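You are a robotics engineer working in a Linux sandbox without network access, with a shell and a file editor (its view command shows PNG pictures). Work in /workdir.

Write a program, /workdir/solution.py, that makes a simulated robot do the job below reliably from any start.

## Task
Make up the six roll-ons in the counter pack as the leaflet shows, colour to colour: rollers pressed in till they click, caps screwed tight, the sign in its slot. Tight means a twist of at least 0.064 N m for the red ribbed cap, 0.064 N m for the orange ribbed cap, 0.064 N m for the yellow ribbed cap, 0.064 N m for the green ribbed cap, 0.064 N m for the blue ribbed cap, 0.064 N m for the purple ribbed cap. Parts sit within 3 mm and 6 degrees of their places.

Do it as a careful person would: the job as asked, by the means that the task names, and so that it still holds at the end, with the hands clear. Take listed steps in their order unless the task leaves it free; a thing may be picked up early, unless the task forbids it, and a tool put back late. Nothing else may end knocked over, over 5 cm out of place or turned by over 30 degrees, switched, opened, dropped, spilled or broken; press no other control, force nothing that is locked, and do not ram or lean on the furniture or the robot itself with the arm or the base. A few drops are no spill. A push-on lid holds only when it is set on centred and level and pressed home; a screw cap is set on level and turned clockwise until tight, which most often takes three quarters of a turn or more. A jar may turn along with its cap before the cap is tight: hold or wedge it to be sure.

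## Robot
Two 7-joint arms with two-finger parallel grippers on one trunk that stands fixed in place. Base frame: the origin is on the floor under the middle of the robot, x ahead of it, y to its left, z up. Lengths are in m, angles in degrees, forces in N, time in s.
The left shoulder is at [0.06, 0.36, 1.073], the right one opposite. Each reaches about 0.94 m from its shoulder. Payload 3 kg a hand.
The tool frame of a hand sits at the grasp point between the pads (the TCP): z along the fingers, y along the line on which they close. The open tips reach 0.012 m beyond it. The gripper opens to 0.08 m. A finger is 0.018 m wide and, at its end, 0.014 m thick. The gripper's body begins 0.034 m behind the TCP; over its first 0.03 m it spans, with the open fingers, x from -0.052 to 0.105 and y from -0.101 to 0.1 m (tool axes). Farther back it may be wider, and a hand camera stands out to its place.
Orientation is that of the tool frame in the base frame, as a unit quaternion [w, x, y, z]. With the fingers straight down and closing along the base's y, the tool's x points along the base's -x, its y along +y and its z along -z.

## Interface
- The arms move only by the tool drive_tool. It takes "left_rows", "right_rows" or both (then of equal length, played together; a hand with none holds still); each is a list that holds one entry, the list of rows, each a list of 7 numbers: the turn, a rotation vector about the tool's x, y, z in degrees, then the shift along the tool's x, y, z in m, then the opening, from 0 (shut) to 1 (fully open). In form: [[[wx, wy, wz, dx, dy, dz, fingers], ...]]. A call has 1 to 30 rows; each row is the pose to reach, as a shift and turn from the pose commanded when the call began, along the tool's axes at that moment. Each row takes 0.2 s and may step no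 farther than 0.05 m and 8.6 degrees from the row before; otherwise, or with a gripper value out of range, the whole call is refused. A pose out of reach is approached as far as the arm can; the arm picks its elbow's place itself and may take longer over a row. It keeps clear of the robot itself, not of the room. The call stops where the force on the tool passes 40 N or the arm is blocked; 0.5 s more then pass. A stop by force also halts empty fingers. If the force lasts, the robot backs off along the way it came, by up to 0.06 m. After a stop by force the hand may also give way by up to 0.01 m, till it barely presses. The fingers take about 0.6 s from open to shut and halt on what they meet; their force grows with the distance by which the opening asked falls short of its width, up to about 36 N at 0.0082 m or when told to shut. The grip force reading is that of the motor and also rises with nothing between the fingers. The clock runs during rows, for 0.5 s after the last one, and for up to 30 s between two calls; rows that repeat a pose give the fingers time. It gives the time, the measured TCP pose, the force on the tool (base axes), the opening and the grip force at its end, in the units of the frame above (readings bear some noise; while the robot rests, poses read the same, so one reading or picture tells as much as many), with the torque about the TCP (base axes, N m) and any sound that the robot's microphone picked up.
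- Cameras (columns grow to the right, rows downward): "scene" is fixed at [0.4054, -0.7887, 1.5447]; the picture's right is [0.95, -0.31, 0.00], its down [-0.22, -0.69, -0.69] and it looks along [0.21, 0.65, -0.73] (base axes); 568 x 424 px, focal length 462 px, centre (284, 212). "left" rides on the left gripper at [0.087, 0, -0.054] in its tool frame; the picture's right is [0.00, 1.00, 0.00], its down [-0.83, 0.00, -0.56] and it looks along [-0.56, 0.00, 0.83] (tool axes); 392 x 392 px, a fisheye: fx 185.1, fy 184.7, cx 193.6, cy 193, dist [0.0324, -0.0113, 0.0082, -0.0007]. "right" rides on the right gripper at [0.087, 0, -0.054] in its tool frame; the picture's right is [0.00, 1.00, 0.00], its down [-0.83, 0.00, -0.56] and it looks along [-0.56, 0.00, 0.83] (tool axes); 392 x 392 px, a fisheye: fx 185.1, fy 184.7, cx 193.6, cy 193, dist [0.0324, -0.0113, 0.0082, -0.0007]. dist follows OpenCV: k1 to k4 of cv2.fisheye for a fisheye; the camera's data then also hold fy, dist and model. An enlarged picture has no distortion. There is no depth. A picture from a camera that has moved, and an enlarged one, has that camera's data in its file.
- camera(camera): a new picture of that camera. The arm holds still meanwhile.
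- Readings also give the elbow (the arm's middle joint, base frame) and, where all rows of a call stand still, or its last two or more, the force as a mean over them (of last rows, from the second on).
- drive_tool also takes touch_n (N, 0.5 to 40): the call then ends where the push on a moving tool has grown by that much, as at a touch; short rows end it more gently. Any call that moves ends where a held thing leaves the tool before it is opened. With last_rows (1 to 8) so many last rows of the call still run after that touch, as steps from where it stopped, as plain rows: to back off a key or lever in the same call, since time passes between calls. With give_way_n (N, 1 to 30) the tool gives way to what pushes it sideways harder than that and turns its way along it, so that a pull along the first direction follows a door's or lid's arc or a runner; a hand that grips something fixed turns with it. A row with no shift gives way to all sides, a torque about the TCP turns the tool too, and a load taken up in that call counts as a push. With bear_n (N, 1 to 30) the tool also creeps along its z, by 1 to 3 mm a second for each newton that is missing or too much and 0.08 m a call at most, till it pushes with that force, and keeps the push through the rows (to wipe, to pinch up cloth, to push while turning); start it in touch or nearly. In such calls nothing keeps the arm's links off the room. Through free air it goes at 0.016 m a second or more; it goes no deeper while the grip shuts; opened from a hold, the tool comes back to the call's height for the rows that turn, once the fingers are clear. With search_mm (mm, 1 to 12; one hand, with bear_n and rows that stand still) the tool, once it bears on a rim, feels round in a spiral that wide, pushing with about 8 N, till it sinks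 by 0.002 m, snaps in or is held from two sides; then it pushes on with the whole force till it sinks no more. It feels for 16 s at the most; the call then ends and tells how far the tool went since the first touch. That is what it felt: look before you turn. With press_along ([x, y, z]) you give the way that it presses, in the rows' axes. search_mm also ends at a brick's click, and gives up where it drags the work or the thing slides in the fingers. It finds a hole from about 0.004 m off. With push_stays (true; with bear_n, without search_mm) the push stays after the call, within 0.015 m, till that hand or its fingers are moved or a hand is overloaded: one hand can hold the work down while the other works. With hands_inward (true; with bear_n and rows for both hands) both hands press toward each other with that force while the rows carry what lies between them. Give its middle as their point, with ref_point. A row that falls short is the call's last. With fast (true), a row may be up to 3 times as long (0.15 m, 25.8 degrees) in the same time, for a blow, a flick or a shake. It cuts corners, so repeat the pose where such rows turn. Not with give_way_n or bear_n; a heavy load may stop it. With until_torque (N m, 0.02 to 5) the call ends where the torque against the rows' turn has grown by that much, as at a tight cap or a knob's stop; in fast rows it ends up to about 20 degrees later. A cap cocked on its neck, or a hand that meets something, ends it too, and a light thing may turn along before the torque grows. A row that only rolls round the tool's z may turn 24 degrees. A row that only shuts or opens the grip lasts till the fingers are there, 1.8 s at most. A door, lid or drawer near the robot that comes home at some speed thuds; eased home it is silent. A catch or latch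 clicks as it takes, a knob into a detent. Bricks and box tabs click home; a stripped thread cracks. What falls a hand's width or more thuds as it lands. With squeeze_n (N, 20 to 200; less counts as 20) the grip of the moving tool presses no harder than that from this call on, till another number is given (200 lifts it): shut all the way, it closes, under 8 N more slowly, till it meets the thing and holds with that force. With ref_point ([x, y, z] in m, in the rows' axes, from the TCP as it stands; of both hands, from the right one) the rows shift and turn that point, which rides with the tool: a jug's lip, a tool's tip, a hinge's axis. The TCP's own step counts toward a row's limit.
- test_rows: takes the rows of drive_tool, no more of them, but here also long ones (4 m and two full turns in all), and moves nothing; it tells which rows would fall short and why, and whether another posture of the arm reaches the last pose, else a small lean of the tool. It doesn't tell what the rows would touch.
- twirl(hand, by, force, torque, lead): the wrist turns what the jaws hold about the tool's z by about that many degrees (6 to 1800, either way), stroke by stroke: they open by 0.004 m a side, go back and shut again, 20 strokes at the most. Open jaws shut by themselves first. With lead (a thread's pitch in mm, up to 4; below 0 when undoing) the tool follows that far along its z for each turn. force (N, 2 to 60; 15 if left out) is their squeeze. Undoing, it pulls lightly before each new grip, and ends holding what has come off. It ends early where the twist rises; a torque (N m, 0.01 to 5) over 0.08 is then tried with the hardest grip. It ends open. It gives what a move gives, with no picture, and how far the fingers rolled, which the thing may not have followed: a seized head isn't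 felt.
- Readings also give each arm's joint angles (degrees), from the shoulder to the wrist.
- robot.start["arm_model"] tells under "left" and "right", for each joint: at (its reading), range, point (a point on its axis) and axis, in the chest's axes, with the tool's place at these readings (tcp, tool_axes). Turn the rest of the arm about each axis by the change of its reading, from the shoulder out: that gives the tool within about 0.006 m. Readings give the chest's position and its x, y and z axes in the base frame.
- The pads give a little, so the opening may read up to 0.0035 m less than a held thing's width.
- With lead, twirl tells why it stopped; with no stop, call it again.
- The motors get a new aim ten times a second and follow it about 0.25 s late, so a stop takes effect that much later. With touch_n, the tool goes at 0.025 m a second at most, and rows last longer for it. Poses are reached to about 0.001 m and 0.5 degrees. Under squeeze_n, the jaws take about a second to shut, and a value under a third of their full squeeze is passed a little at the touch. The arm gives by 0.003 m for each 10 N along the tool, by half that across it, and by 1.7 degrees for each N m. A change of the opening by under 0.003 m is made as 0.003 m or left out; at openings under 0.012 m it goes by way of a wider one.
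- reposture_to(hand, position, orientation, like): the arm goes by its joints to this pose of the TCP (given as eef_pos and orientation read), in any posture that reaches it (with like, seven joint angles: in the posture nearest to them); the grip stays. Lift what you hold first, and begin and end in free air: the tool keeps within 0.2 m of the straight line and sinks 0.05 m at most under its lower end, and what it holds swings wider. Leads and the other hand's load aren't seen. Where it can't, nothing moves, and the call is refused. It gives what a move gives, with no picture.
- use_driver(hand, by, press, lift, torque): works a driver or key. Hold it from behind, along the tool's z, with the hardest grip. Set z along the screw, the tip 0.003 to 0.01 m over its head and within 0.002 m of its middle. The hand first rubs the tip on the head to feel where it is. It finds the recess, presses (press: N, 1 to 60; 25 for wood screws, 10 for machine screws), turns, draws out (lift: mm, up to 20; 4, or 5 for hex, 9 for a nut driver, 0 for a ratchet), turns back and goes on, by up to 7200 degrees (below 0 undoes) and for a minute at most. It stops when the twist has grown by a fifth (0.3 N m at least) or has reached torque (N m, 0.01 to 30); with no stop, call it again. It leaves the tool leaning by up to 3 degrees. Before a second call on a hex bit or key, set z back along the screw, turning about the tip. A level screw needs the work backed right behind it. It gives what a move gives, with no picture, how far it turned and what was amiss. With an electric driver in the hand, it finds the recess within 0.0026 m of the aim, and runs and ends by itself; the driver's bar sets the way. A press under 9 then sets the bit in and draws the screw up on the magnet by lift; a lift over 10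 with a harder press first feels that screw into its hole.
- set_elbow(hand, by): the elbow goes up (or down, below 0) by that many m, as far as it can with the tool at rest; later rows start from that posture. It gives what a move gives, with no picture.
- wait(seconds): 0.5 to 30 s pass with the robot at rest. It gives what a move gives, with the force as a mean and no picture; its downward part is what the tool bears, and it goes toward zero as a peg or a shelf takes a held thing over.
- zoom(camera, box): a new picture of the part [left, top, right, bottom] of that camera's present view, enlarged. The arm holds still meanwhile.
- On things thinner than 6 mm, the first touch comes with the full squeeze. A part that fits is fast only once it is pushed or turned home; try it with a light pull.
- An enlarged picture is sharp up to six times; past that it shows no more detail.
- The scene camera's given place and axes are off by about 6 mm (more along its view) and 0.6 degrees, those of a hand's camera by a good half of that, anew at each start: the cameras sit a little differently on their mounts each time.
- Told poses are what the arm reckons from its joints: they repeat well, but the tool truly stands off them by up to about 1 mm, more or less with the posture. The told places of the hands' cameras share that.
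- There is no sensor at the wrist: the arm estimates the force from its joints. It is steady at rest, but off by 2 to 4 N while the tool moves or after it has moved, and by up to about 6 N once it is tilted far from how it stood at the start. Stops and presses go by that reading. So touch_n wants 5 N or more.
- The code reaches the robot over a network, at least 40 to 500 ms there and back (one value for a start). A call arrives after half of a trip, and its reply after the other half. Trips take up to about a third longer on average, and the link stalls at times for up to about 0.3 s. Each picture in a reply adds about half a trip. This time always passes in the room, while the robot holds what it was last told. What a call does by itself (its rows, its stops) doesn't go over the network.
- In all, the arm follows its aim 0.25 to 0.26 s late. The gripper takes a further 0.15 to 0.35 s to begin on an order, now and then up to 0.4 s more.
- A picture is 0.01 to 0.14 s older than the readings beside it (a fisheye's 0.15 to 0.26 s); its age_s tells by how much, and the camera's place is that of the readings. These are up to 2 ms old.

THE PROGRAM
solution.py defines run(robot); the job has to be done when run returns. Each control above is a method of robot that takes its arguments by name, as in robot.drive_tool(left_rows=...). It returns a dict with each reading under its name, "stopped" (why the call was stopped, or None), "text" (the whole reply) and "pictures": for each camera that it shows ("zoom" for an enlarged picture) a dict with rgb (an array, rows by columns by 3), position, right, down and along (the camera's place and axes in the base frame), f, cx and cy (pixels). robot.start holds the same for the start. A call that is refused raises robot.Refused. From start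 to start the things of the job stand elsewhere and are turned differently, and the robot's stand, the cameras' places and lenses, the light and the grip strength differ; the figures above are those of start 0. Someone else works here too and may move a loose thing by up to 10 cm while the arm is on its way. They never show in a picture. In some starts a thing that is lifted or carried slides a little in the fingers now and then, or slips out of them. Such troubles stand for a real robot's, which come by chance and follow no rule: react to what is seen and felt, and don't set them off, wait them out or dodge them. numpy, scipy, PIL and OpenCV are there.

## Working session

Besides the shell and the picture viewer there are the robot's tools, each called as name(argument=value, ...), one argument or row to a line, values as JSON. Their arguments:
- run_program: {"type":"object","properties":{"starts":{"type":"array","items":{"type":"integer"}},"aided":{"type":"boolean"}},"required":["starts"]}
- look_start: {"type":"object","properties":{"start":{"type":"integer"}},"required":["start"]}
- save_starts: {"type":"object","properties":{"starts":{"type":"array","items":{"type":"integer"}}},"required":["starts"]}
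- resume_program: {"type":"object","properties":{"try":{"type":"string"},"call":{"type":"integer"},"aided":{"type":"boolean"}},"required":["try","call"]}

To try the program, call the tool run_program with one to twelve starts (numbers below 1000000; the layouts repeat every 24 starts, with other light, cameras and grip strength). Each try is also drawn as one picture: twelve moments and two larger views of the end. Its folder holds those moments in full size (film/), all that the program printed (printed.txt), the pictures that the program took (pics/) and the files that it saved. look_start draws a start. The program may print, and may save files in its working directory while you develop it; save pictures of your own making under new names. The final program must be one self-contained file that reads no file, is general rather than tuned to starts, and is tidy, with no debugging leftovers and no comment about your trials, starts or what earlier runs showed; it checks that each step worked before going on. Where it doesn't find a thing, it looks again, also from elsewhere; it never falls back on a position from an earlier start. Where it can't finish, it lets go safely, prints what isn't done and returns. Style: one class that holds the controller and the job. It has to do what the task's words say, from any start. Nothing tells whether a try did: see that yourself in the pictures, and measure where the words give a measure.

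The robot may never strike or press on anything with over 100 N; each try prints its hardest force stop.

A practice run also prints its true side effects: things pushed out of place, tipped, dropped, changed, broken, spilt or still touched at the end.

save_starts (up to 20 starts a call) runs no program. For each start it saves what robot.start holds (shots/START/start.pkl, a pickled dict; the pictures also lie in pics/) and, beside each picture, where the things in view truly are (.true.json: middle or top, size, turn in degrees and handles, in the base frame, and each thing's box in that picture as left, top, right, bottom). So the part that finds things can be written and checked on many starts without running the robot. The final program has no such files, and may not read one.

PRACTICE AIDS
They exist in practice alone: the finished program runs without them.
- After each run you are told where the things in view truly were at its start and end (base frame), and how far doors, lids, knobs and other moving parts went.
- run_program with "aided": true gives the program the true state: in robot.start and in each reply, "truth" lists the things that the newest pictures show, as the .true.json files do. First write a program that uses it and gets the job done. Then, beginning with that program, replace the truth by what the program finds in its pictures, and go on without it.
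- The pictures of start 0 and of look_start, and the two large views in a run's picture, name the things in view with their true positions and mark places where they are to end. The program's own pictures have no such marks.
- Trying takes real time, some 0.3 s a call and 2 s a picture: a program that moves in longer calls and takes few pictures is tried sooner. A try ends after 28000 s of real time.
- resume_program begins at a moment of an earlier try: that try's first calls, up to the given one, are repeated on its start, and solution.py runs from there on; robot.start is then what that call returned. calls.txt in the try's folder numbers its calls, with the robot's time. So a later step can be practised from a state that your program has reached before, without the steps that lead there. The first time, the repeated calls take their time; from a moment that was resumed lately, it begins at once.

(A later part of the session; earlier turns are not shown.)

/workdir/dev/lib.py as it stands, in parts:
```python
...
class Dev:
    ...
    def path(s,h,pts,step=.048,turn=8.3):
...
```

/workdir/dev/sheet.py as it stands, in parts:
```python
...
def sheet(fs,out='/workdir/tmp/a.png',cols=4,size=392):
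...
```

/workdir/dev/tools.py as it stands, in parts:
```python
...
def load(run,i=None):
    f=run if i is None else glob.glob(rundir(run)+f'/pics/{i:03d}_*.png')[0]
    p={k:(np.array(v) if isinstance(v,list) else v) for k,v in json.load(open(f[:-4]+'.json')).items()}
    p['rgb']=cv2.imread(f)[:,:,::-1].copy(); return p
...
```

View /workdir/tmp/a.png

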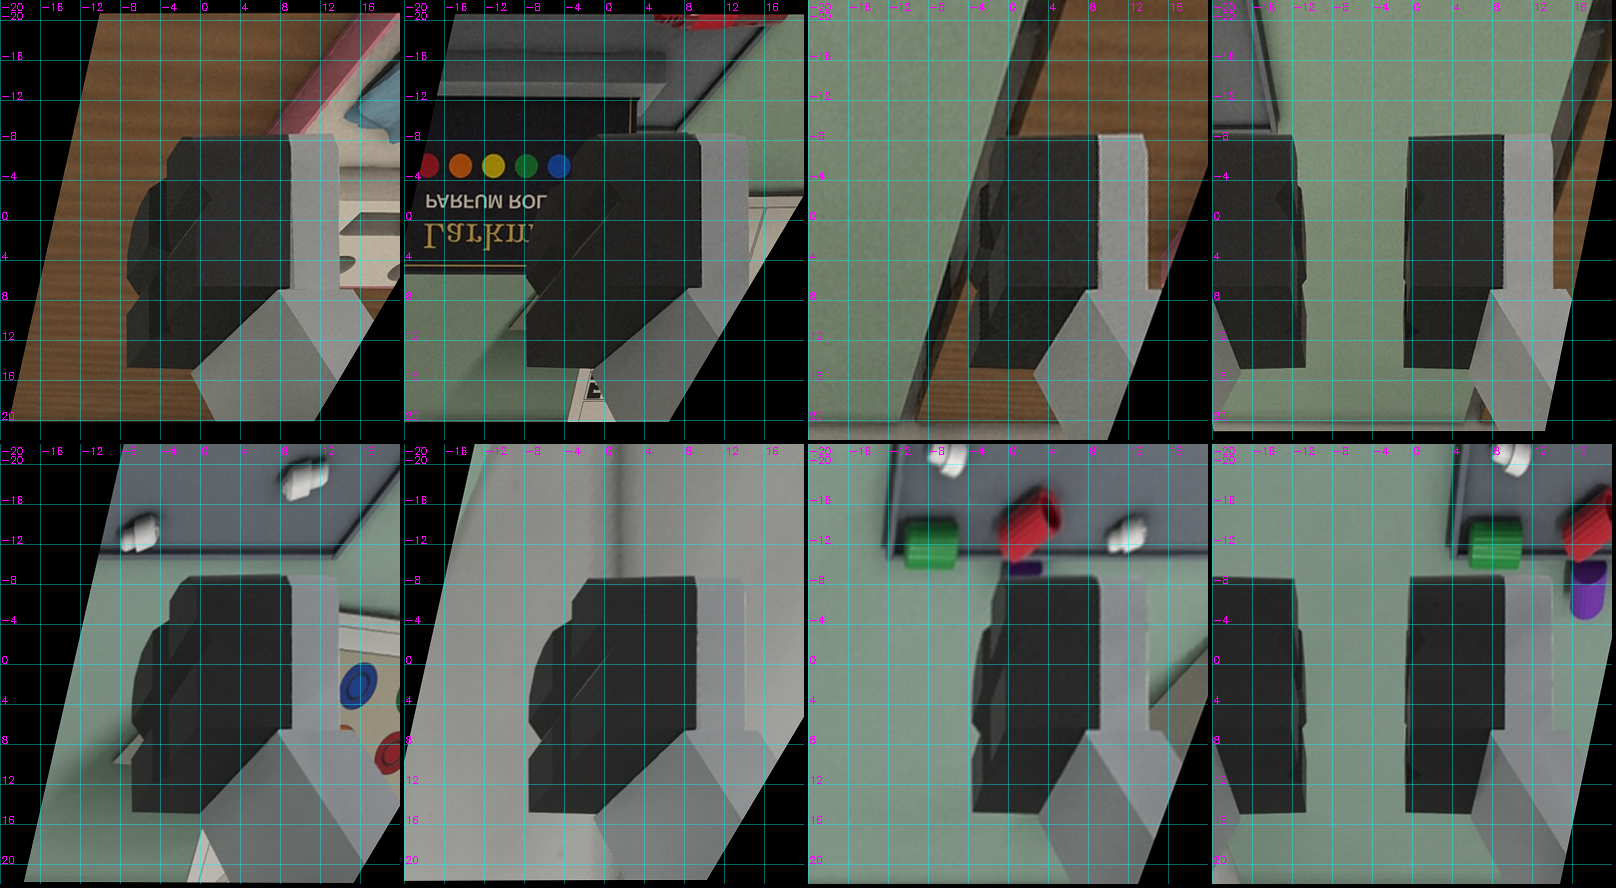

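```bash
cd /workdir; ls dev runs tmp; wc -l dev/*
```

```text
dev:
ba.py
e1.py
e2.py
e3.py
e4.py
e5.py
e6.py
e7.py
fm.py
lib.py
mk.sh
sheet.py
tools.py

runs:
003_start3
004_start2
005_start2
006_start2
007_start2
008_start2
009_start2
010_start2
011_start2
012_start2
013_start2
014_start2
015_start6
016_start0
016_start13
016_start21
016_start37

tmp:
a.png
ba.pkl
fingers.pkl
ov.py
ov2.py
sc0.png
sc1.png
sc2.png
sc3.png
   51 dev/ba.py
   37 dev/e1.py
   38 dev/e2.py
   27 dev/e3.py
   32 dev/e4.py
   22 dev/e5.py
   28 dev/e6.py
   20 dev/e7.py
   20 dev/fm.py
   76 dev/lib.py
    2 dev/mk.sh
   21 dev/sheet.py
   27 dev/tools.py
  401 total
```

```bash
cd /workdir; cat dev/lib.py; cat dev/tools.py; cat dev/sheet.py; cat dev/mk.sh
```

```text
import numpy as np, cv2, json, pickle
from scipy.spatial.transform import Rotation as Rot
np.set_printoptions(precision=4,suppress=True,linewidth=200)
DOWN=np.diag([-1.,1,-1])
def rz(d): return Rot.from_euler('z',d,degrees=True).as_matrix()
def ry(d): return Rot.from_euler('y',d,degrees=True).as_matrix()
def rx(d): return Rot.from_euler('x',d,degrees=True).as_matrix()
def ori(yaw=0,pitch=0,roll=0):
    "pitch>0: fingers point away from the camera side (camera down)"
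    return rz(yaw)@DOWN@ry(-pitch)@rx(roll)
def quat(R):
    x,y,z,w=Rot.from_matrix(R).as_quat(); return [float(w),float(x),float(y),float(z)]
def project(p,X):
    X=np.asarray(X,float); d=X-p['position']; x,y,z=d@p['right'],d@p['down'],d@p['along']
    if p.get('model')=='fisheye':
        r=np.hypot(x,y)+1e-12; t=np.arctan2(r,z); k=p['dist']
        td=t*(1+k[0]*t**2+k[1]*t**4+k[2]*t**6+k[3]*t**8)
        return np.stack([p['cx']+p['f']*td*x/r,p['cy']+p['fy']*td*y/r],-1)
    return np.stack([p['cx']+p['f']*x/z,p['cy']+p['f']*y/z],-1)
class Dev:
    def __init__(s,robot):
        s.r=robot; s.st=dict(robot.start); s.open={h:min(1,s.st.get(h+'_opening',.08)/.08) for h in('left','right')}
        s.truth=s.st.get('truth'); s.n=0; s.pics=[]
        s.scene=robot.start['pictures'].get('scene')
    def call(s,name,show=False,**k):
        r=getattr(s.r,name)(**k); s.n+=1
        s.st.update({a:b for a,b in r.items() if a!='pictures'})
        if r.get('truth'): s.truth=r['truth']
        if show or r.get('stopped'):
            keep=[l for l in r['text'].split('\n') if not any(w in l for w in('chest','elbow','joint','orientation','stops so far'))]
            h=k.get('hand') or ('left' if 'left_rows' in k else 'right')
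            both='left_rows' in k and 'right_rows' in k
            o='right_' if h=='left' else 'left_'
            print('[%d %s]'%(s.n,show if isinstance(show,str) else name),' | '.join(l.replace(h+'_','') for l in keep if both or not l.startswith(o)))
        return r
    def pose(s,h):
        w,x,y,z=s.st[h+'_orientation']
        return np.array(s.st[h+'_eef_pos']),Rot.from_quat([x,y,z,w]).as_matrix()
    def path(s,h,pts,step=.048,turn=8.3):
        p,R=s.pose(h); out=[]; o=s.open[h]
        for w in pts:
            p1=p if w[0] is None else np.array(w[0],float); R1=R if len(w)<2 or w[1] is None else w[1]
            o=o if len(w)<3 or w[2] is None else w[2]
            rv=Rot.from_matrix(R.T@R1).as_rotvec()
            n=max(1,int(np.ceil(max(np.linalg.norm(p1-p)/step,np.degrees(np.linalg.norm(rv))/turn))))
            for i in range(1,n+1): out.append((p+(p1-p)*i/n,R@Rot.from_rotvec(rv*i/n).as_matrix(),o))
            p,R=p1,R1
        return out
    def rows(s,h,path):
        p,R=s.pose(h)
        return [[*map(float,Rot.from_matrix(R.T@b).as_rotvec(degrees=True)),*map(float,R.T@(a-p)),float(o)] for a,b,o in path]
    def move(s,h,*pts,step=.048,turn=8.3,show=False,**k):
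        path=s.path(h,pts,step,turn)
        for i in range(0,len(path),30):
            r=s.call('drive_tool',show=show,**{h+'_rows':[s.rows(h,path[i:i+30])]},**k)
            s.open[h]=path[i:i+30][-1][2]
            if r['stopped']: break
        return r
    def rel(s,h,rows,show=False,**k):
        s.open[h]=rows[-1][6]
        return s.call('drive_tool',show=show,**{h+'_rows':[[[float(v) for v in r] for r in rows]]},**k)
    def grip(s,h,o,**k): return s.rel(h,[[0,0,0,0,0,0,o]],**k)
    def cam(s,h):
        if h=='scene':
            if s.scene is None: s.scene=s.call('camera',camera='scene')['pictures']['scene']
            return s.scene
        p,R=s.pose(h)
        return dict(position=p+R@[.087,0,-.054],right=R@[0,1,0],down=R@[-.827,0,-.5623],along=R@[-.5623,0,.827],f=185.1,fy=184.7,cx=193.6,cy=193,dist=[0.0324,-0.0113,0.0082,-0.0007],model='fisheye')
    def zoom(s,c,X,half):
        p=s.cam(c); u,v=project(p,X); w=p['f']*half/np.linalg.norm(np.array(X)-p['position'])
        W,H=(568,424) if c=='scene' else (392,392)
        box=[max(0,u-w),max(0,v-w*H/W),min(W,u+w),min(H,v+w*H/W)]
        r=s.call('zoom',camera=c,box=[int(round(b)) for b in box]); pic=r['pictures']['zoom']
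        return pic
    def thing(s,name,i=0):
        return [t for t in s.truth if name in t['name']][i]
from lib import *
import glob,os
def rundir(run): return sorted(glob.glob('/workdir/runs/*'))[-1] if run=='last' else sorted(glob.glob(f'/workdir/runs/{int(run):03d}_*'))[0]
def load(run,i=None):
    f=run if i is None else glob.glob(rundir(run)+f'/pics/{i:03d}_*.png')[0]
    p={k:(np.array(v) if isinstance(v,list) else v) for k,v in json.load(open(f[:-4]+'.json')).items()}
    p['rgb']=cv2.imread(f)[:,:,::-1].copy(); return p
def ortho(p,c,ex,ey,hw,hh,res,grid=None):
    a=np.arange(-hw,hw,res); b=np.arange(-hh,hh,res)
    X=np.array(c)+a[None,:,None]*np.array(ex)+b[:,None,None]*np.array(ey)
    uv=project(p,X).astype(np.float32)-.5
    im=cv2.remap(p['rgb'],uv[...,0],uv[...,1],cv2.INTER_CUBIC)[:,:,::-1].copy()
    if grid:
        for k in range(-int(hw/grid),int(hw/grid)+1):
            x=int(round((k*grid+hw)/res)); 
            if x<im.shape[1]: im[:,x]=im[:,x]*.6+np.array([255,255,0])*.4
            cv2.putText(im,'%g'%round(k*grid*1000,1),(x+1,10),0,.33,(255,0,255),1)
        for k in range(-int(hh/grid),int(hh/grid)+1):
            y=int(round((k*grid+hh)/res)); 
            if y<im.shape[0]: im[y]=im[y]*.6+np.array([255,255,0])*.4
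            cv2.putText(im,'%g'%round(k*grid*1000,1),(1,y-1),0,.33,(255,0,255),1)
    return im
def hcat(ims):
    H=max(i.shape[0] for i in ims); return np.hstack([np.pad(i,((0,H-i.shape[0]),(0,4),(0,0))) for i in ims])
def vcat(ims):
    W=max(i.shape[1] for i in ims); return np.vstack([np.pad(i,((0,4),(0,W-i.shape[1]),(0,0))) for i in ims])
def save(im,n='a'): cv2.imwrite(f'/workdir/tmp/{n}.png',im)
import sys,glob,cv2,numpy as np,os
def sheet(fs,out='/workdir/tmp/a.png',cols=4,size=392):
    ims=[]
    for f in fs:
        i=cv2.imread(f) if isinstance(f,str) else f
        k=size/max(i.shape[:2]); i=cv2.resize(i,None,fx=k,fy=k,interpolation=cv2.INTER_AREA)
        c=np.zeros((size,size,3),np.uint8); c[:i.shape[0],:i.shape[1]]=i[:size,:size]
        if isinstance(f,str): cv2.putText(c,os.path.basename(f)[:-4],(3,12),0,.4,(255,0,255),1)
        ims.append(c)
    while len(ims)%cols: ims.append(np.zeros_like(ims[0]))
    cv2.imwrite(out,np.vstack([np.hstack(ims[i:i+cols]) for i in range(0,len(ims),cols)]))
if __name__=='__main__':
    run=sys.argv[1]
    d=sorted(glob.glob('/workdir/runs/*'))[-1] if run=='last' else sorted(glob.glob(f'/workdir/runs/{run}*'))[0]
    fs=[f for f in sorted(glob.glob(d+'/pics/*.png')) if not os.path.basename(f).startswith('000')]
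    if len(sys.argv)>2 and sys.argv[2]!='all':
        ids=[]
        for a in sys.argv[2].split(','):
            ids+=list(range(int(a.split('-')[0]),int(a.split('-')[-1])+1))
        fs=[f for f in fs if int(os.path.basename(f).split('_')[0]) in ids]
    sheet(fs,cols=int(sys.argv[3]) if len(sys.argv)>3 else 4,size=int(sys.argv[4]) if len(sys.argv)>4 else 392)
#!/bin/bash
cat /workdir/dev/lib.py "$@" > /workdir/solution.py
```

```bash
cd /workdir; cat dev/ba.py; cat dev/e7.py; cat tmp/ov2.py; cat dev/e3.py dev/e4.py dev/e5.py
```

```text
from tools import *
from scipy.optimize import least_squares
from scipy.ndimage import map_coordinates
HOLES=np.array([[-.062,.014],[0,.014],[.062,.014],[-.062,-.036],[0,-.036],[.062,-.036]])
def camT(p): return np.array(p['position']),np.stack([p['right'],p['down'],p['along']],1)
def fix(p,x):
    c,R=camT(p); U,_,V=np.linalg.svd(R); R=U@V; c=c+R@x[:3]; R=R@Rot.from_rotvec(x[3:6]).as_matrix()
    return dict(p,position=c,right=R[:,0],down=R[:,1],along=R[:,2])
def ringpts(pose,holes=HOLES,r=.01825,n=24):
    a=np.arange(n)*2*np.pi/n; d=np.stack([np.cos(a),np.sin(a),0*a],1)
    H=np.c_[holes,np.zeros(len(holes))]@rz(np.degrees(pose[3])).T+pose[:3]
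    return (H[:,None]+r*d).reshape(-1,3),np.tile(d,(len(holes),1))
def edges(p,X,D,L):
    u=project(p,X); T=np.cross([0,0,1],D); t=project(p,X+1e-4*T)-u; n=np.stack([t[:,1],-t[:,0]],1); n/=np.linalg.norm(n,axis=1)[:,None]
    n*=np.sign(((project(p,X+1e-4*D)-u)*n).sum(1))[:,None]
    s=np.arange(-L,L+.01,.5); q=u[:,None]+s[None,:,None]*n[:,None]-.5
    im=p['rgb'].astype(float); v=np.stack([map_coordinates(im[...,k],[q[...,1],q[...,0]],order=1) for k in range(3)],-1)
    ins=v[:,:2].mean(1); out=v[:,-2:].mean(1); dd=out-ins; w=((v-ins[:,None])*dd[:,None]).sum(-1)/((dd*dd).sum(-1)[:,None]+1e-6)
    pos=L+.25-np.clip(w,0,1).sum(1)*.5
    sat=lambda c:1-c.min(1)/(c.max(1)+1)
    ok=(sat(ins)>.4)&(sat(out)<.33)&(out.mean(1)>70)&(q.min((1,2))>1)&(q.max((1,2))<390)&(abs(pos)<L-1)
    return u+pos[:,None]*n,n,ok
def solve(st):
    D=pickle.load(open(f'/workdir/runs/016_start{st}/cal.pkl','rb')); t=[t for t in D['start']['truth'] if 'pack' in t['name']][0]
    out={}
    for h in('left','right'):
        P=[l['pic'] for l in D['log'] if l['hand']==h and l['tag']=='pack']
        x=np.r_[np.zeros(6),t['centre'][:2],.77,np.radians(t['yaw']),.01825,.062,.05]
        hol=lambda x:np.array([[-x[11],.014],[0,.014],[x[11],.014],[-x[11],.014-x[12]],[0,.014-x[12]],[x[11],.014-x[12]]])
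        for L in (9,7,5,3,3):
            X,Dd=ringpts(x[6:10],hol(x),x[10]); E=[edges(fix(p,x),X,Dd,L) for p in P]
            def res(x):
                X,_=ringpts(x[6:10],hol(x),x[10])
                return np.concatenate([((project(fix(p,x),X)-e)*n).sum(1)[ok] for p,(e,n,ok) in zip(P,E)]+[[(x[11]-.062)*1e6]])
            x=least_squares(res,x,loss='soft_l1',f_scale=.5,x_scale=1e-3).x
        print(st,h,'mount mm',x[:3]*1e3,'deg',np.degrees(x[3:6]),'pack',x[6:9],round(np.degrees(x[9]),2),t['centre'],t['yaw'],x[10:]*1e3,'rms',res(x).std().round(2))
        per=[]
        for p,(e,n,ok) in zip(P,E):
            y=least_squares(lambda y:((project(fix(p,x),ringpts(y,hol(x),x[10])[0])-e)*n).sum(1)[ok],x[6:10],x_scale=1e-3,loss='soft_l1',f_scale=.3).x
            per.append((y-x[6:10])*[1e3,1e3,1e3,57.3])
        print('     per-view sd',np.std(per,0),'max',np.abs(per).max(0))
        out[h]=x
    return D,out
if __name__=='__main__':
    R={st:solve(st)[1] for st in (0,13,21)}
    pickle.dump(R,open('/workdir/tmp/ba.pkl','wb'))
    for st in range(0,24,5):
        S=pickle.load(open(f'/workdir/shots/{st}/start.pkl','rb'))
        for h in('left','right'):
            p=S['pictures'][h]; c,Rc=camT(p); A=np.array(S['arm_model'][h]['tool_axes']).T
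            print(st,h,A.T@(c-S[h+'_eef_pos']),(A.T@Rc)[:,2],p['f'],p['cx'],p['cy'],p['fy'],p['dist'][0])
def run(robot):
    d=Dev(robot); log=[]
    pk=np.array(d.thing('pack')['centre'])+[0,0,.015]
    def shot(h,X,half,tag):
        p=d.zoom(h,X,half); log.append(dict(hand=h,tag=tag,pic=p,pose=d.pose(h),opening=d.st[h+'_opening']))
    park={'left':[.45,.45,1.08],'right':[.45,-.45,1.08]}
    for h in park: d.move(h,(park[h],DOWN))
    for h,sg in (('left',-1),('right',1)):
        for yaw,pitch,z,dx in ((0,0,.20,0),(0,0,.09,0),(45,0,.1,0),(90,0,.1,0),(135,0,.1,-.03),(180,0,.1,-.04),(90,-25,.1,0),(90,20,.14,0),(0,25,.14,0),(-60,0,.12,0),(0,-20,.12,-.03)):
            R=ori(sg*yaw,pitch); P=pk+[dx,0,z]+rz(sg*yaw)@[.02,0,0]
            sh=np.array([.06,-sg*.36,P[2]]); v=P-sh
            if np.linalg.norm(v)>.74: P=sh+v*.74/np.linalg.norm(v)
            d.move(h,(P,R,1)); shot(h,pk,.11,'pack')
        d.move(h,([.6,-sg*.0,1.0],DOWN))
        d.move(h,(park[h],DOWN))
        for o in (1,.55,.15):
            d.grip(h,o); p,R=d.pose(h)
            if o<1: shot(h,p+R@[0,0,.003],.036*o+.016,'finger')
            else: shot(h,p+R@[0,.045,.003],.018,'finger'); shot(h,p+R@[0,-.045,.003],.018,'finger')
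    pickle.dump(dict(log=log,pack=d.thing('pack') if any('pack' in t['name'] for t in d.truth) else None,start={k:v for k,v in robot.start.items()}),open('cal.pkl','wb'))
import json,pickle,numpy as np,cv2
L=np.array([.06,.36]);R=np.array([.06,-.36])
for s in range(24):
    T={}
    for c in ['scene','left','right']:
        for t in json.load(open(f'shots/{s}/pics/000_{c}.true.json'))['things']:
            T[(t['name'],tuple(t['centre']))]=t
    T=list(T.values())
    p=[t for t in T if 'pack' in t['name']][0]; c=np.array(p['centre'][:2])
    g=[t for t in T if 'sign' in t['name']][0]
    b=[t for t in T if 'bottle' in t['name']]; o=[t for t in T if 'cap' in t['name'] or 'plug' in t['name']]
    print(s,'pack',p['centre'],p['yaw'],'dL %.2f dR %.2f'%(np.linalg.norm(c-L),np.linalg.norm(c-R)),'sign',g['centre'],g['yaw'],g['tilt'],'| bot tilt',[t['tilt'] for t in b],'max %.2f'%max(np.linalg.norm(t['centre'][:2]-L) for t in b),'| small',sorted(set(t['tilt'] for t in o)),sorted(set(t['centre'][2] for t in o)),'max %.2f'%max(np.linalg.norm(t['centre'][:2]-R) for t in o))
def run(robot):
    d=Dev(robot); d.open={'left':.35,'right':0}
    H=np.array([.52,0,1.02]); RA=ori(90,45); RB=ori(-90,45)
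    zB=RB[:,2]; tgt=H+RA@[-.0105-.012,0,.0075]
    d.move('left',(tgt-.015*zB,RB),step=.01,show='B nearer')
    d.zoom('left',H,.03); d.zoom('right',H,.03)
    d.move('left',(tgt,RB),step=.005,show='B there')
    print(tgt)
    d.zoom('left',H,.03); d.zoom('right',H,.03); d.zoom('scene',H+[0,0,.03],.1)
    d.grip('left',0,show='B grips')
    print(d.st['right_force'])
    d.grip('right',.35,show='A opens')
    d.rel('left',[[0,0,0,0,0,-.03,0]],show='B back')
    d.zoom('left',d.pose('left')[0]+.012*zB,.03); d.zoom('right',d.pose('left')[0]+.012*zB,.03)
    d.move('right',(H+[0,-.25,.03],ori(90)))
    pk=np.array([.72,.092,.77]); Rp=rz(-76)
    hole=pk+Rp@[-.062,.014,0]
    d.move('left',(hole+[0,0,.15],ori(-90)),(hole+[0,0,.07],ori(-90)),show='above')
    d.zoom('left',hole+[0,0,.045],.03)
    d.move('left',(hole+[0,0,.03],ori(-90)),touch_n=6,show='touch')
    d.zoom('left',hole+[0,0,.045],.03)
    d.rel('left',[[0,0,0,0,0,0,0]]*15,bear_n=25,show='press')
    d.zoom('left',hole+[0,0,.045],.03)
    d.rel('left',[[0,0,0,0,0,-.005,0]],show='relax')
    d.grip('left',.35)
    d.move('left',(hole+[0,0,.09],ori(-90)))
    d.zoom('left',hole+[0,0,.045],.03)
def run(robot):
    d=Dev(robot); d.open={'left':.35,'right':.35}
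    pk=np.array([.72,.092,.77]); Rp=rz(-76)
    hole=pk+Rp@[-.062,.014,0]
    RL=ori(-90)
    d.move('left',(hole+[0,0,.075],RL,0),(hole+[0,0,.075],RL,0),(hole+[0,0,.075],RL,0))
    d.move('left',(hole+[0,0,.06],RL),touch_n=6,show='touch')
    for f in (15,22,30):
        r=d.rel('left',[[0,0,0,0,0,0,0]]*12,bear_n=f,show='press')
    d.rel('left',[[0,0,0,0,0,-.03,0]])
    d.move('left',(hole+[0,0,.15],RL,.45))
    p=np.array([0.726,-0.198,0.7565]); u=rz(101)[:,0]
    R=ori(101); g=p-u*.008+[.002,0,.004]
    d.move('right',(g+[0,0,.1],R,.33),(g+[0,0,.02],R))
    d.move('right',(g,R),touch_n=6,show='at cap')
    d.grip('right',0,show='grip cap')
    d.zoom('right',p,.03)
    d.move('right',(g+[0,0,.2],R))
    H=np.array([.52,0,1.02]); RA=ori(90,45); RB=ori(-90,45)
    zB=RB[:,2]; tgt=H+RA@[-.011-.012,0,.004]
    d.move('left',(tgt-.08*zB,RB,.4))
    d.move('right',(H+[0,-.1,0],ori(90)),(H,RA),show='A there')
    d.move('left',(tgt-.02*zB,RB),(tgt,RB),step=.02,show='B there')
    d.grip('left',0,show='B grips')
    d.grip('right',.4,show='A opens')
    d.rel('left',[[0,0,0,0,0,-.04,0]],show='B back')
    d.zoom('left',d.pose('left')[0]+.012*zB,.03); d.zoom('right',d.pose('left')[0]+.012*zB,.03)
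    d.move('right',(H+[0,-.25,.03],ori(90)))
    d.move('left',(hole+[0,0,.15],RL),(hole+[0,0,.09],RL),show='above')
    d.zoom('left',hole+[0,0,.05],.035)
    d.move('left',(hole+[0,0,.03],RL),touch_n=6,show='touch')
    d.zoom('left',hole+[0,0,.04],.035)
def run(robot):
    d=Dev(robot); d.open={'left':0,'right':.35}
    hole=np.array([.7186,.1556,.77])
    def rel():
        d.zoom('left',hole+[0,0,.035],.035)
        T=[t for t in d.truth if 'red' in t['name'] or 'pack' in t['name']]
        return (T[2]['yaw']-T[1]['yaw'])%360
    M=np.array([d.call('wait',seconds=.5)['left_moment'] for i in range(12)]); print('rest',M[:,2],M.std(0))
    d.rel('left',[[0,0,0,0,0,-.008,0]])
    for F in (0,10,20,30):
        d.grip('left',.38)
        d.move('left',([.7186,.1556,.826],None))
        d.move('left',(None,ori(-45)),(None,ori(45)))
        if F:
            d.grip('left',0)
            d.rel('left',[[0,0,0,0,0,0,0]]*12,bear_n=F)
        M=[];Fs=[]
        for i in range(30):
            r=d.rel('left',[[0,0,4*k,0,0,0,d.open['left']] for k in (1,2)],**({'bear_n':F} if F else {}))
            M.append(r['left_moment'][2]); Fs.append(r['left_force'])
        M=np.array(M); print(F,'mean %.3f sd %.3f'%(M[4:].mean(),M[4:].std()),np.mean(Fs,0),'rel',rel(),r.get('heard'),(M*100).astype(int).tolist())
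        if F: d.rel('left',[[0,0,0,0,0,-.0006*F,0]])
```

View /workdir/start0/pics/000_scene.png

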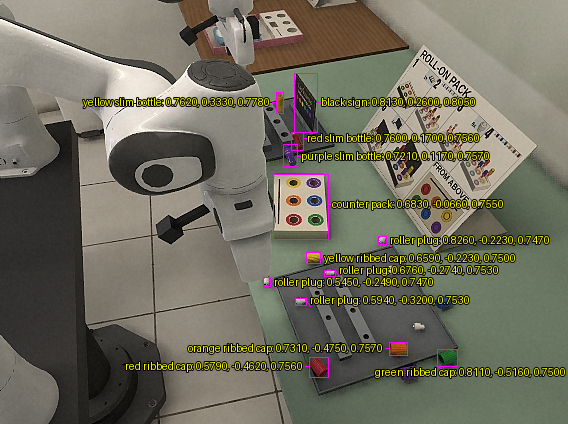

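```bash
cd /workdir; python3 -c "
import json
t=json.load(open('shots/0/pics/000_scene.true.json')) if __import__('os').path.exists('shots/0/pics/000_scene.true.json') else None
import glob;print(glob.glob('shots/0/*')+glob.glob('shots/0/*/*'))
print(json.dumps(t)[:6000])
import pickle
s=pickle.load(open('shots/0/start.pkl','rb')); print(s.keys()); print(s['arm_model'])
"
```

```text
['shots/0/start.pkl', 'shots/0/pics', 'shots/0/pics/000_scene.png', 'shots/0/pics/000_left.json', 'shots/0/pics/000_left.png', 'shots/0/pics/000_scene.json', 'shots/0/pics/000_scene.true.json', 'shots/0/pics/000_right.true.json', 'shots/0/pics/000_right.png', 'shots/0/pics/000_left.true.json', 'shots/0/pics/000_right.json']
{"time_s": 0.0, "things": [{"name": "counter pack", "centre": [0.683, -0.066, 0.755], "size": [0.19, 0.124, 0.03], "yaw": 71.0, "tilt": 0, "foot_top_z": [0.74, 0.77], "box": [273, 174, 328, 239]}, {"name": "red slim bottle", "centre": [0.76, 0.17, 0.756], "size": [0.02, 0.02, 0.064], "yaw": 178.0, "tilt": 90, "foot_top_z": [0.744, 0.767], "box": [291, 132, 303, 150]}, {"name": "orange slim bottle", "centre": [0.611, 0.29, 0.778], "size": [0.02, 0.02, 0.064], "yaw": -165.0, "tilt": 0, "foot_top_z": [0.746, 0.81]}, {"name": "yellow slim bottle", "centre": [0.762, 0.333, 0.778], "size": [0.02, 0.02, 0.064], "yaw": 135.0, "tilt": 0, "foot_top_z": [0.746, 0.81], "box": [276, 92, 283, 113]}, {"name": "green slim bottle", "centre": [0.607, 0.369, 0.778], "size": [0.02, 0.02, 0.064], "yaw": 92.0, "tilt": 0, "foot_top_z": [0.746, 0.81]}, {"name": "blue slim bottle", "centre": [0.546, 0.139, 0.772], "size": [0.02, 0.02, 0.064], "yaw": 137.0, "tilt": 0, "foot_top_z": [0.74, 0.804]}, {"name": "purple slim bottle", "centre": [0.721, 0.117, 0.757], "size": [0.02, 0.02, 0.064], "yaw":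 -21.0, "tilt": 75, "foot_top_z": [0.736, 0.779], "box": [283, 144, 297, 166]}, {"name": "black sign", "centre": [0.813, 0.26, 0.805], "size": [0.15, 0.003, 0.115], "yaw": -89.0, "tilt": 3, "foot_top_z": [0.748, 0.863], "box": [294, 73, 317, 132]}, {"name": "roller plug", "centre": [0.594, -0.32, 0.753], "size": [0.014, 0.014, 0.021], "yaw": 84.0, "tilt": 90, "foot_top_z": [0.743, 0.763], "box": [295, 298, 306, 305]}, {"name": "red ribbed cap", "centre": [0.579, -0.462, 0.756], "size": [0.021, 0.021, 0.028], "yaw": -164.0, "tilt": 90, "foot_top_z": [0.745, 0.768], "box": [309, 357, 328, 377]}, {"name": "roller plug", "centre": [0.826, -0.223, 0.747], "size": [0.014, 0.014, 0.021], "yaw": 122.0, "tilt": 90, "foot_top_z": [0.737, 0.757], "box": [378, 236, 386, 244]}, {"name": "orange ribbed cap", "centre": [0.731, -0.475, 0.757], "size": [0.021, 0.021, 0.028], "yaw": -111.0, "tilt": 90, "foot_top_z": [0.745, 0.768], "box": [389, 342, 407, 355]}, {"name": "roller plug", "centre": [0.545, -0.249, 0.747], "size": [0.014, 0.014, 0.021], "yaw": 64.0, "tilt": 90, "foot_top_z": [0.74, 0.754], "box": [263, 277, 270, 286]}, {"name": "yellow ribbed cap", "centre": [0.659, -0.223, 0.75], "size": [0.021, 0.021, 0.028], "yaw": 170.0, "tilt": 90, "foot_top_z": [0.74, 0.761], "box": [306, 252, 320, 263]}, {"name": "roller plug", "centre": [0.676, -0.274, 0.753], "size": [0.014, 0.014, 0.021], "yaw": -108.0, "tilt": 90, "foot_top_z": [0.745, 0.761], "box": [324, 270, 335, 276]}, {"name": "green ribbed cap", "centre": [0.811, -0.516, 0.75], "size": [0.021, 0.021, 0.028], "yaw": 95.0, "tilt": 90, "foot_top_z": [0.74, 0.761], "box": [437, 349, 457, 366]}]}
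dict_keys(['stopped', 'text', 't', 'left_eef_pos', 'left_orientation', 'left_force', 'left_moment', 'left_opening', 'left_grasp_force', 'left_joint angles', 'left_elbow', 'right_eef_pos', 'right_orientation', 'right_force', 'right_moment', 'right_opening', 'right_grasp_force', 'right_joint angles', 'right_elbow', 'chest position', 'chest axes', 'pictures', 'arm_model'])
{'left': {'at': [18.99, 7.56, 4.96, 111.9, -0.76, 60.58, 24.29], 'range': [[-164.0, 164.0], [-99.0, 99.0], [-164.0, 164.0], [6.0, 174.0], [-164.0, 164.0], [-33.0, 179.0], [-209.0, 119.0]], 'point': [[0.06, 0.36, 0.0], [0.06, 0.36, 0.0], [0.0993, 0.3465, 0.3133], [0.174, 0.3132, 0.3024], [0.5163, 0.1601, 0.1856], [0.5163, 0.1601, 0.1856], [0.5965, 0.1239, 0.0786]], 'axis': [[0.0, 0.0, -1.0], [0.3254, 0.9456, 0.0], [-0.1244, 0.0428, -0.9913], [0.4052, 0.9142, -0.0114], [-0.794, 0.358, 0.4913], [0.4111, 0.9116, 0.0002], [-0.0001, -0.0002, 1.0]], 'slides': [False, False, False, False, False, False, False], 'tcp': [0.5965, 0.1239, -0.0214], 'tool_axes': [[-1.0, -0.0002, -0.0001], [-0.0002, 1.0, 0.0002], [0.0001, 0.0002, -1.0]]}, 'right': {'at': [-1.01, -18.2, 1.76, 146.89, 0.68, 51.34, 0.19], 'range': [[-164.0, 164.0], [-99.0, 99.0], [-164.0, 164.0], [6.0, 174.0], [-164.0, 164.0], [-33.0, 179.0], [-209.0, 119.0]], 'point': [[0.06, -0.36, 0.0], [0.06, -0.36, 0.0], [-0.0387, -0.3583, 0.3002], [0.0397, -0.3571, 0.3259], [0.391, -0.3547, 0.1503], [0.391, -0.3547, 0.1503], [0.4789, -0.3544, 0.0432]], 'axis': [[0.0, 0.0, 1.0], [0.0176, 0.9998, 0.0], [-0.3123, 0.0055, 0.95], [-0.0115, 0.9999, -0.0096], [0.7805, 0.003, -0.6252], [-0.0041, 1.0, -0.0003], [-0.0005, -0.0003, -1.0]], 'slides': [False, False, False, False, False, False, False], 'tcp': [0.4789, -0.3544, -0.0568], 'tool_axes': [[-1.0, -0.0007, 0.0005], [-0.0007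, 1.0, -0.0003], [-0.0005, -0.0003, -1.0]]}}
```

```bash
cd /workdir; python3 - <<'E'
import sys; sys.path.insert(0,'dev')
from sheet import sheet
sheet([f'shots/{s}/pics/000_{h}.png' for s in (0,5,11) for h in ('left','right')],cols=3,size=392)
E
python3 tmp/ov2.py
```

```text
0 pack [0.683, -0.066, 0.755] 71.0 dL 0.75 dR 0.69 sign [0.813, 0.26, 0.805] -89.0 3 | bot tilt [90, 0, 0, 0, 0, 75] max 0.73 | small [90] [0.747, 0.75, 0.753, 0.756, 0.757] max 0.78
1 pack [0.8, 0.139, 0.755] 72.0 dL 0.77 dR 0.89 sign [0.851, 0.435, 0.805] -90.0 3 | bot tilt [0, 0, 90, 0, 0, 0] max 0.86 | small [90] [0.747, 0.75, 0.753, 0.757] max 0.85
2 pack [0.72, 0.092, 0.755] -76.0 dL 0.71 dR 0.80 sign [0.788, 0.433, 0.805] -78.0 3 | bot tilt [0, 0, 90, 0, 0, 71] max 0.73 | small [90] [0.747, 0.75, 0.753, 0.757] max 0.88
3 pack [0.729, 0.082, 0.755] -102.0 dL 0.72 dR 0.80 sign [0.841, 0.436, 0.805] -84.0 5 | bot tilt [0, 0, 90, 0, 0] max 0.80 | small [90] [0.747, 0.75, 0.753, 0.757] max 0.87
4 pack [0.79, 0.04, 0.755] 71.0 dL 0.80 dR 0.83 sign [0.813, 0.376, 0.805] -88.0 3 | bot tilt [0, 0, 0, 90, 0, 0] max 0.75 | small [90] [0.747, 0.75, 0.753, 0.757] max 0.83
5 pack [0.648, 0.12, 0.755] 166.0 dL 0.64 dR 0.76 sign [0.82, 0.445, 0.805] -104.0 3 | bot tilt [90, 0, 90, 90, 0, 0] max 0.83 | small [90] [0.747, 0.751, 0.753, 0.756, 0.757] max 0.86
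6 pack [0.814, 0.097, 0.755] 147.0 dL 0.80 dR 0.88 sign [0.857, 0.387, 0.805] -98.0 3 | bot tilt [0, 0, 90, 0, 0, 0] max 0.75 | small [90] [0.747, 0.753, 0.757] max 0.80
7 pack [0.731, 0.075, 0.755] -16.0 dL 0.73 dR 0.80 sign [0.779, 0.439, 0.805] -87.0 3 | bot tilt [90, 0, 0, 90, 0, 0] max 0.81 | small [90] [0.747, 0.753, 0.756, 0.757] max 0.70
8 pack [0.726, 0.095, 0.755] -66.0 dL 0.72 dR 0.81 sign [0.786, 0.441, 0.805] -98.0 3 | bot tilt [0, 0, 0, 90, 90, 0] max 0.82 | small [90] [0.747, 0.75, 0.753, 0.757] max 0.77
9 pack [0.791, 0.166, 0.755] -11.0 dL 0.76 dR 0.90 sign [0.851, 0.435, 0.805] -90.0 3 | bot tilt [0, 0, 0, 0, 90, 0] max 0.83 | small [90] [0.747, 0.75, 0.751, 0.753, 0.757] max 0.87
10 pack [0.825, 0.099, 0.755] -3.0 dL 0.81 dR 0.89 sign [0.851, 0.335, 0.805] -90.0 3 | bot tilt [90, 0, 0, 0, 0, 0] max 0.76 | small [90] [0.747, 0.753, 0.756, 0.757] max 0.86
11 pack [0.689, 0.195, 0.755] -174.0 dL 0.65 dR 0.84 sign [0.79, 0.485, 0.805] -87.0 3 | bot tilt [0, 0, 0, 90, 0, 0] max 0.81 | small [90] [0.747, 0.75, 0.753, 0.757] max 0.88
12 pack [0.768, 0.142, 0.755] 167.0 dL 0.74 dR 0.87 sign [0.801, 0.435, 0.805] -90.0 3 | bot tilt [0, 0, 0, 0, 90, 0] max 0.80 | small [90] [0.747, 0.75, 0.753, 0.757] max 0.84
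13 pack [0.652, -0.034, 0.755] -54.0 dL 0.71 dR 0.68 sign [0.816, 0.281, 0.805] -89.0 5 | bot tilt [90, 0, 0, 0, 0, 27] max 0.79 | small [90] [0.747, 0.753, 0.756, 0.757] max 0.80
14 pack [0.661, 0.105, 0.755] 30.0 dL 0.65 dR 0.76 sign [0.821, 0.461, 0.805] -90.0 5 | bot tilt [0, 0, 90, 32, 0, 0] max 0.80 | small [90] [0.747, 0.75, 0.751, 0.753, 0.757] max 0.78
15 pack [0.783, 0.156, 0.755] -174.0 dL 0.75 dR 0.89 sign [0.839, 0.422, 0.805] -84.0 3 | bot tilt [0, 0, 0, 0, 76, 0] max 0.75 | small [90] [0.747, 0.751, 0.753, 0.757] max 0.87
16 pack [0.673, 0.115, 0.755] -93.0 dL 0.66 dR 0.78 sign [0.801, 0.435, 0.805] -90.0 3 | bot tilt [0, 0, 70, 0, 90, 76] max 0.69 | small [90] [0.747, 0.75, 0.753, 0.757] max 0.84
17 pack [0.781, 0.227, 0.755] -176.0 dL 0.73 dR 0.93 sign [0.801, 0.485, 0.805] -90.0 3 | bot tilt [0, 0, 0, 0, 0, 0] max 0.71 | small [90] [0.747, 0.75, 0.753, 0.756, 0.757] max 0.81
18 pack [0.762, 0.035, 0.755] 22.0 dL 0.77 dR 0.81 sign [0.851, 0.335, 0.805] -90.0 3 | bot tilt [0, 0, 90, 90, 0, 90] max 0.86 | small [90] [0.747, 0.753, 0.757] max 0.81
19 pack [0.754, 0.124, 0.755] -58.0 dL 0.73 dR 0.85 sign [0.827, 0.444, 0.805] -80.0 3 | bot tilt [0, 90, 0, 90, 0, 0] max 0.64 | small [90] [0.747, 0.751, 0.757] max 0.85
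20 pack [0.732, 0.029, 0.755] -66.0 dL 0.75 dR 0.78 sign [0.78, 0.322, 0.805] -90.0 3 | bot tilt [0, 90, 0, 0, 0, 0] max 0.81 | small [90] [0.747, 0.753, 0.756, 0.757] max 0.81
21 pack [0.685, 0.074, 0.755] -161.0 dL 0.69 dR 0.76 sign [0.801, 0.335, 0.805] -90.0 3 | bot tilt [0, 0, 0, 0, 0, 0] max 0.74 | small [90] [0.75, 0.753, 0.757] max 0.77
22 pack [0.722, 0.121, 0.755] 54.0 dL 0.70 dR 0.82 sign [0.799, 0.474, 0.805] -85.0 3 | bot tilt [90, 78, 0, 0, 0, 0] max 0.83 | small [90] [0.747, 0.75, 0.751, 0.753] max 0.87
23 pack [0.73, 0.037, 0.755] -2.0 dL 0.74 dR 0.78 sign [0.801, 0.385, 0.805] -90.0 3 | bot tilt [0, 90, 0, 0, 0, 0] max 0.83 | small [90] [0.747, 0.75, 0.753, 0.757] max 0.79
```

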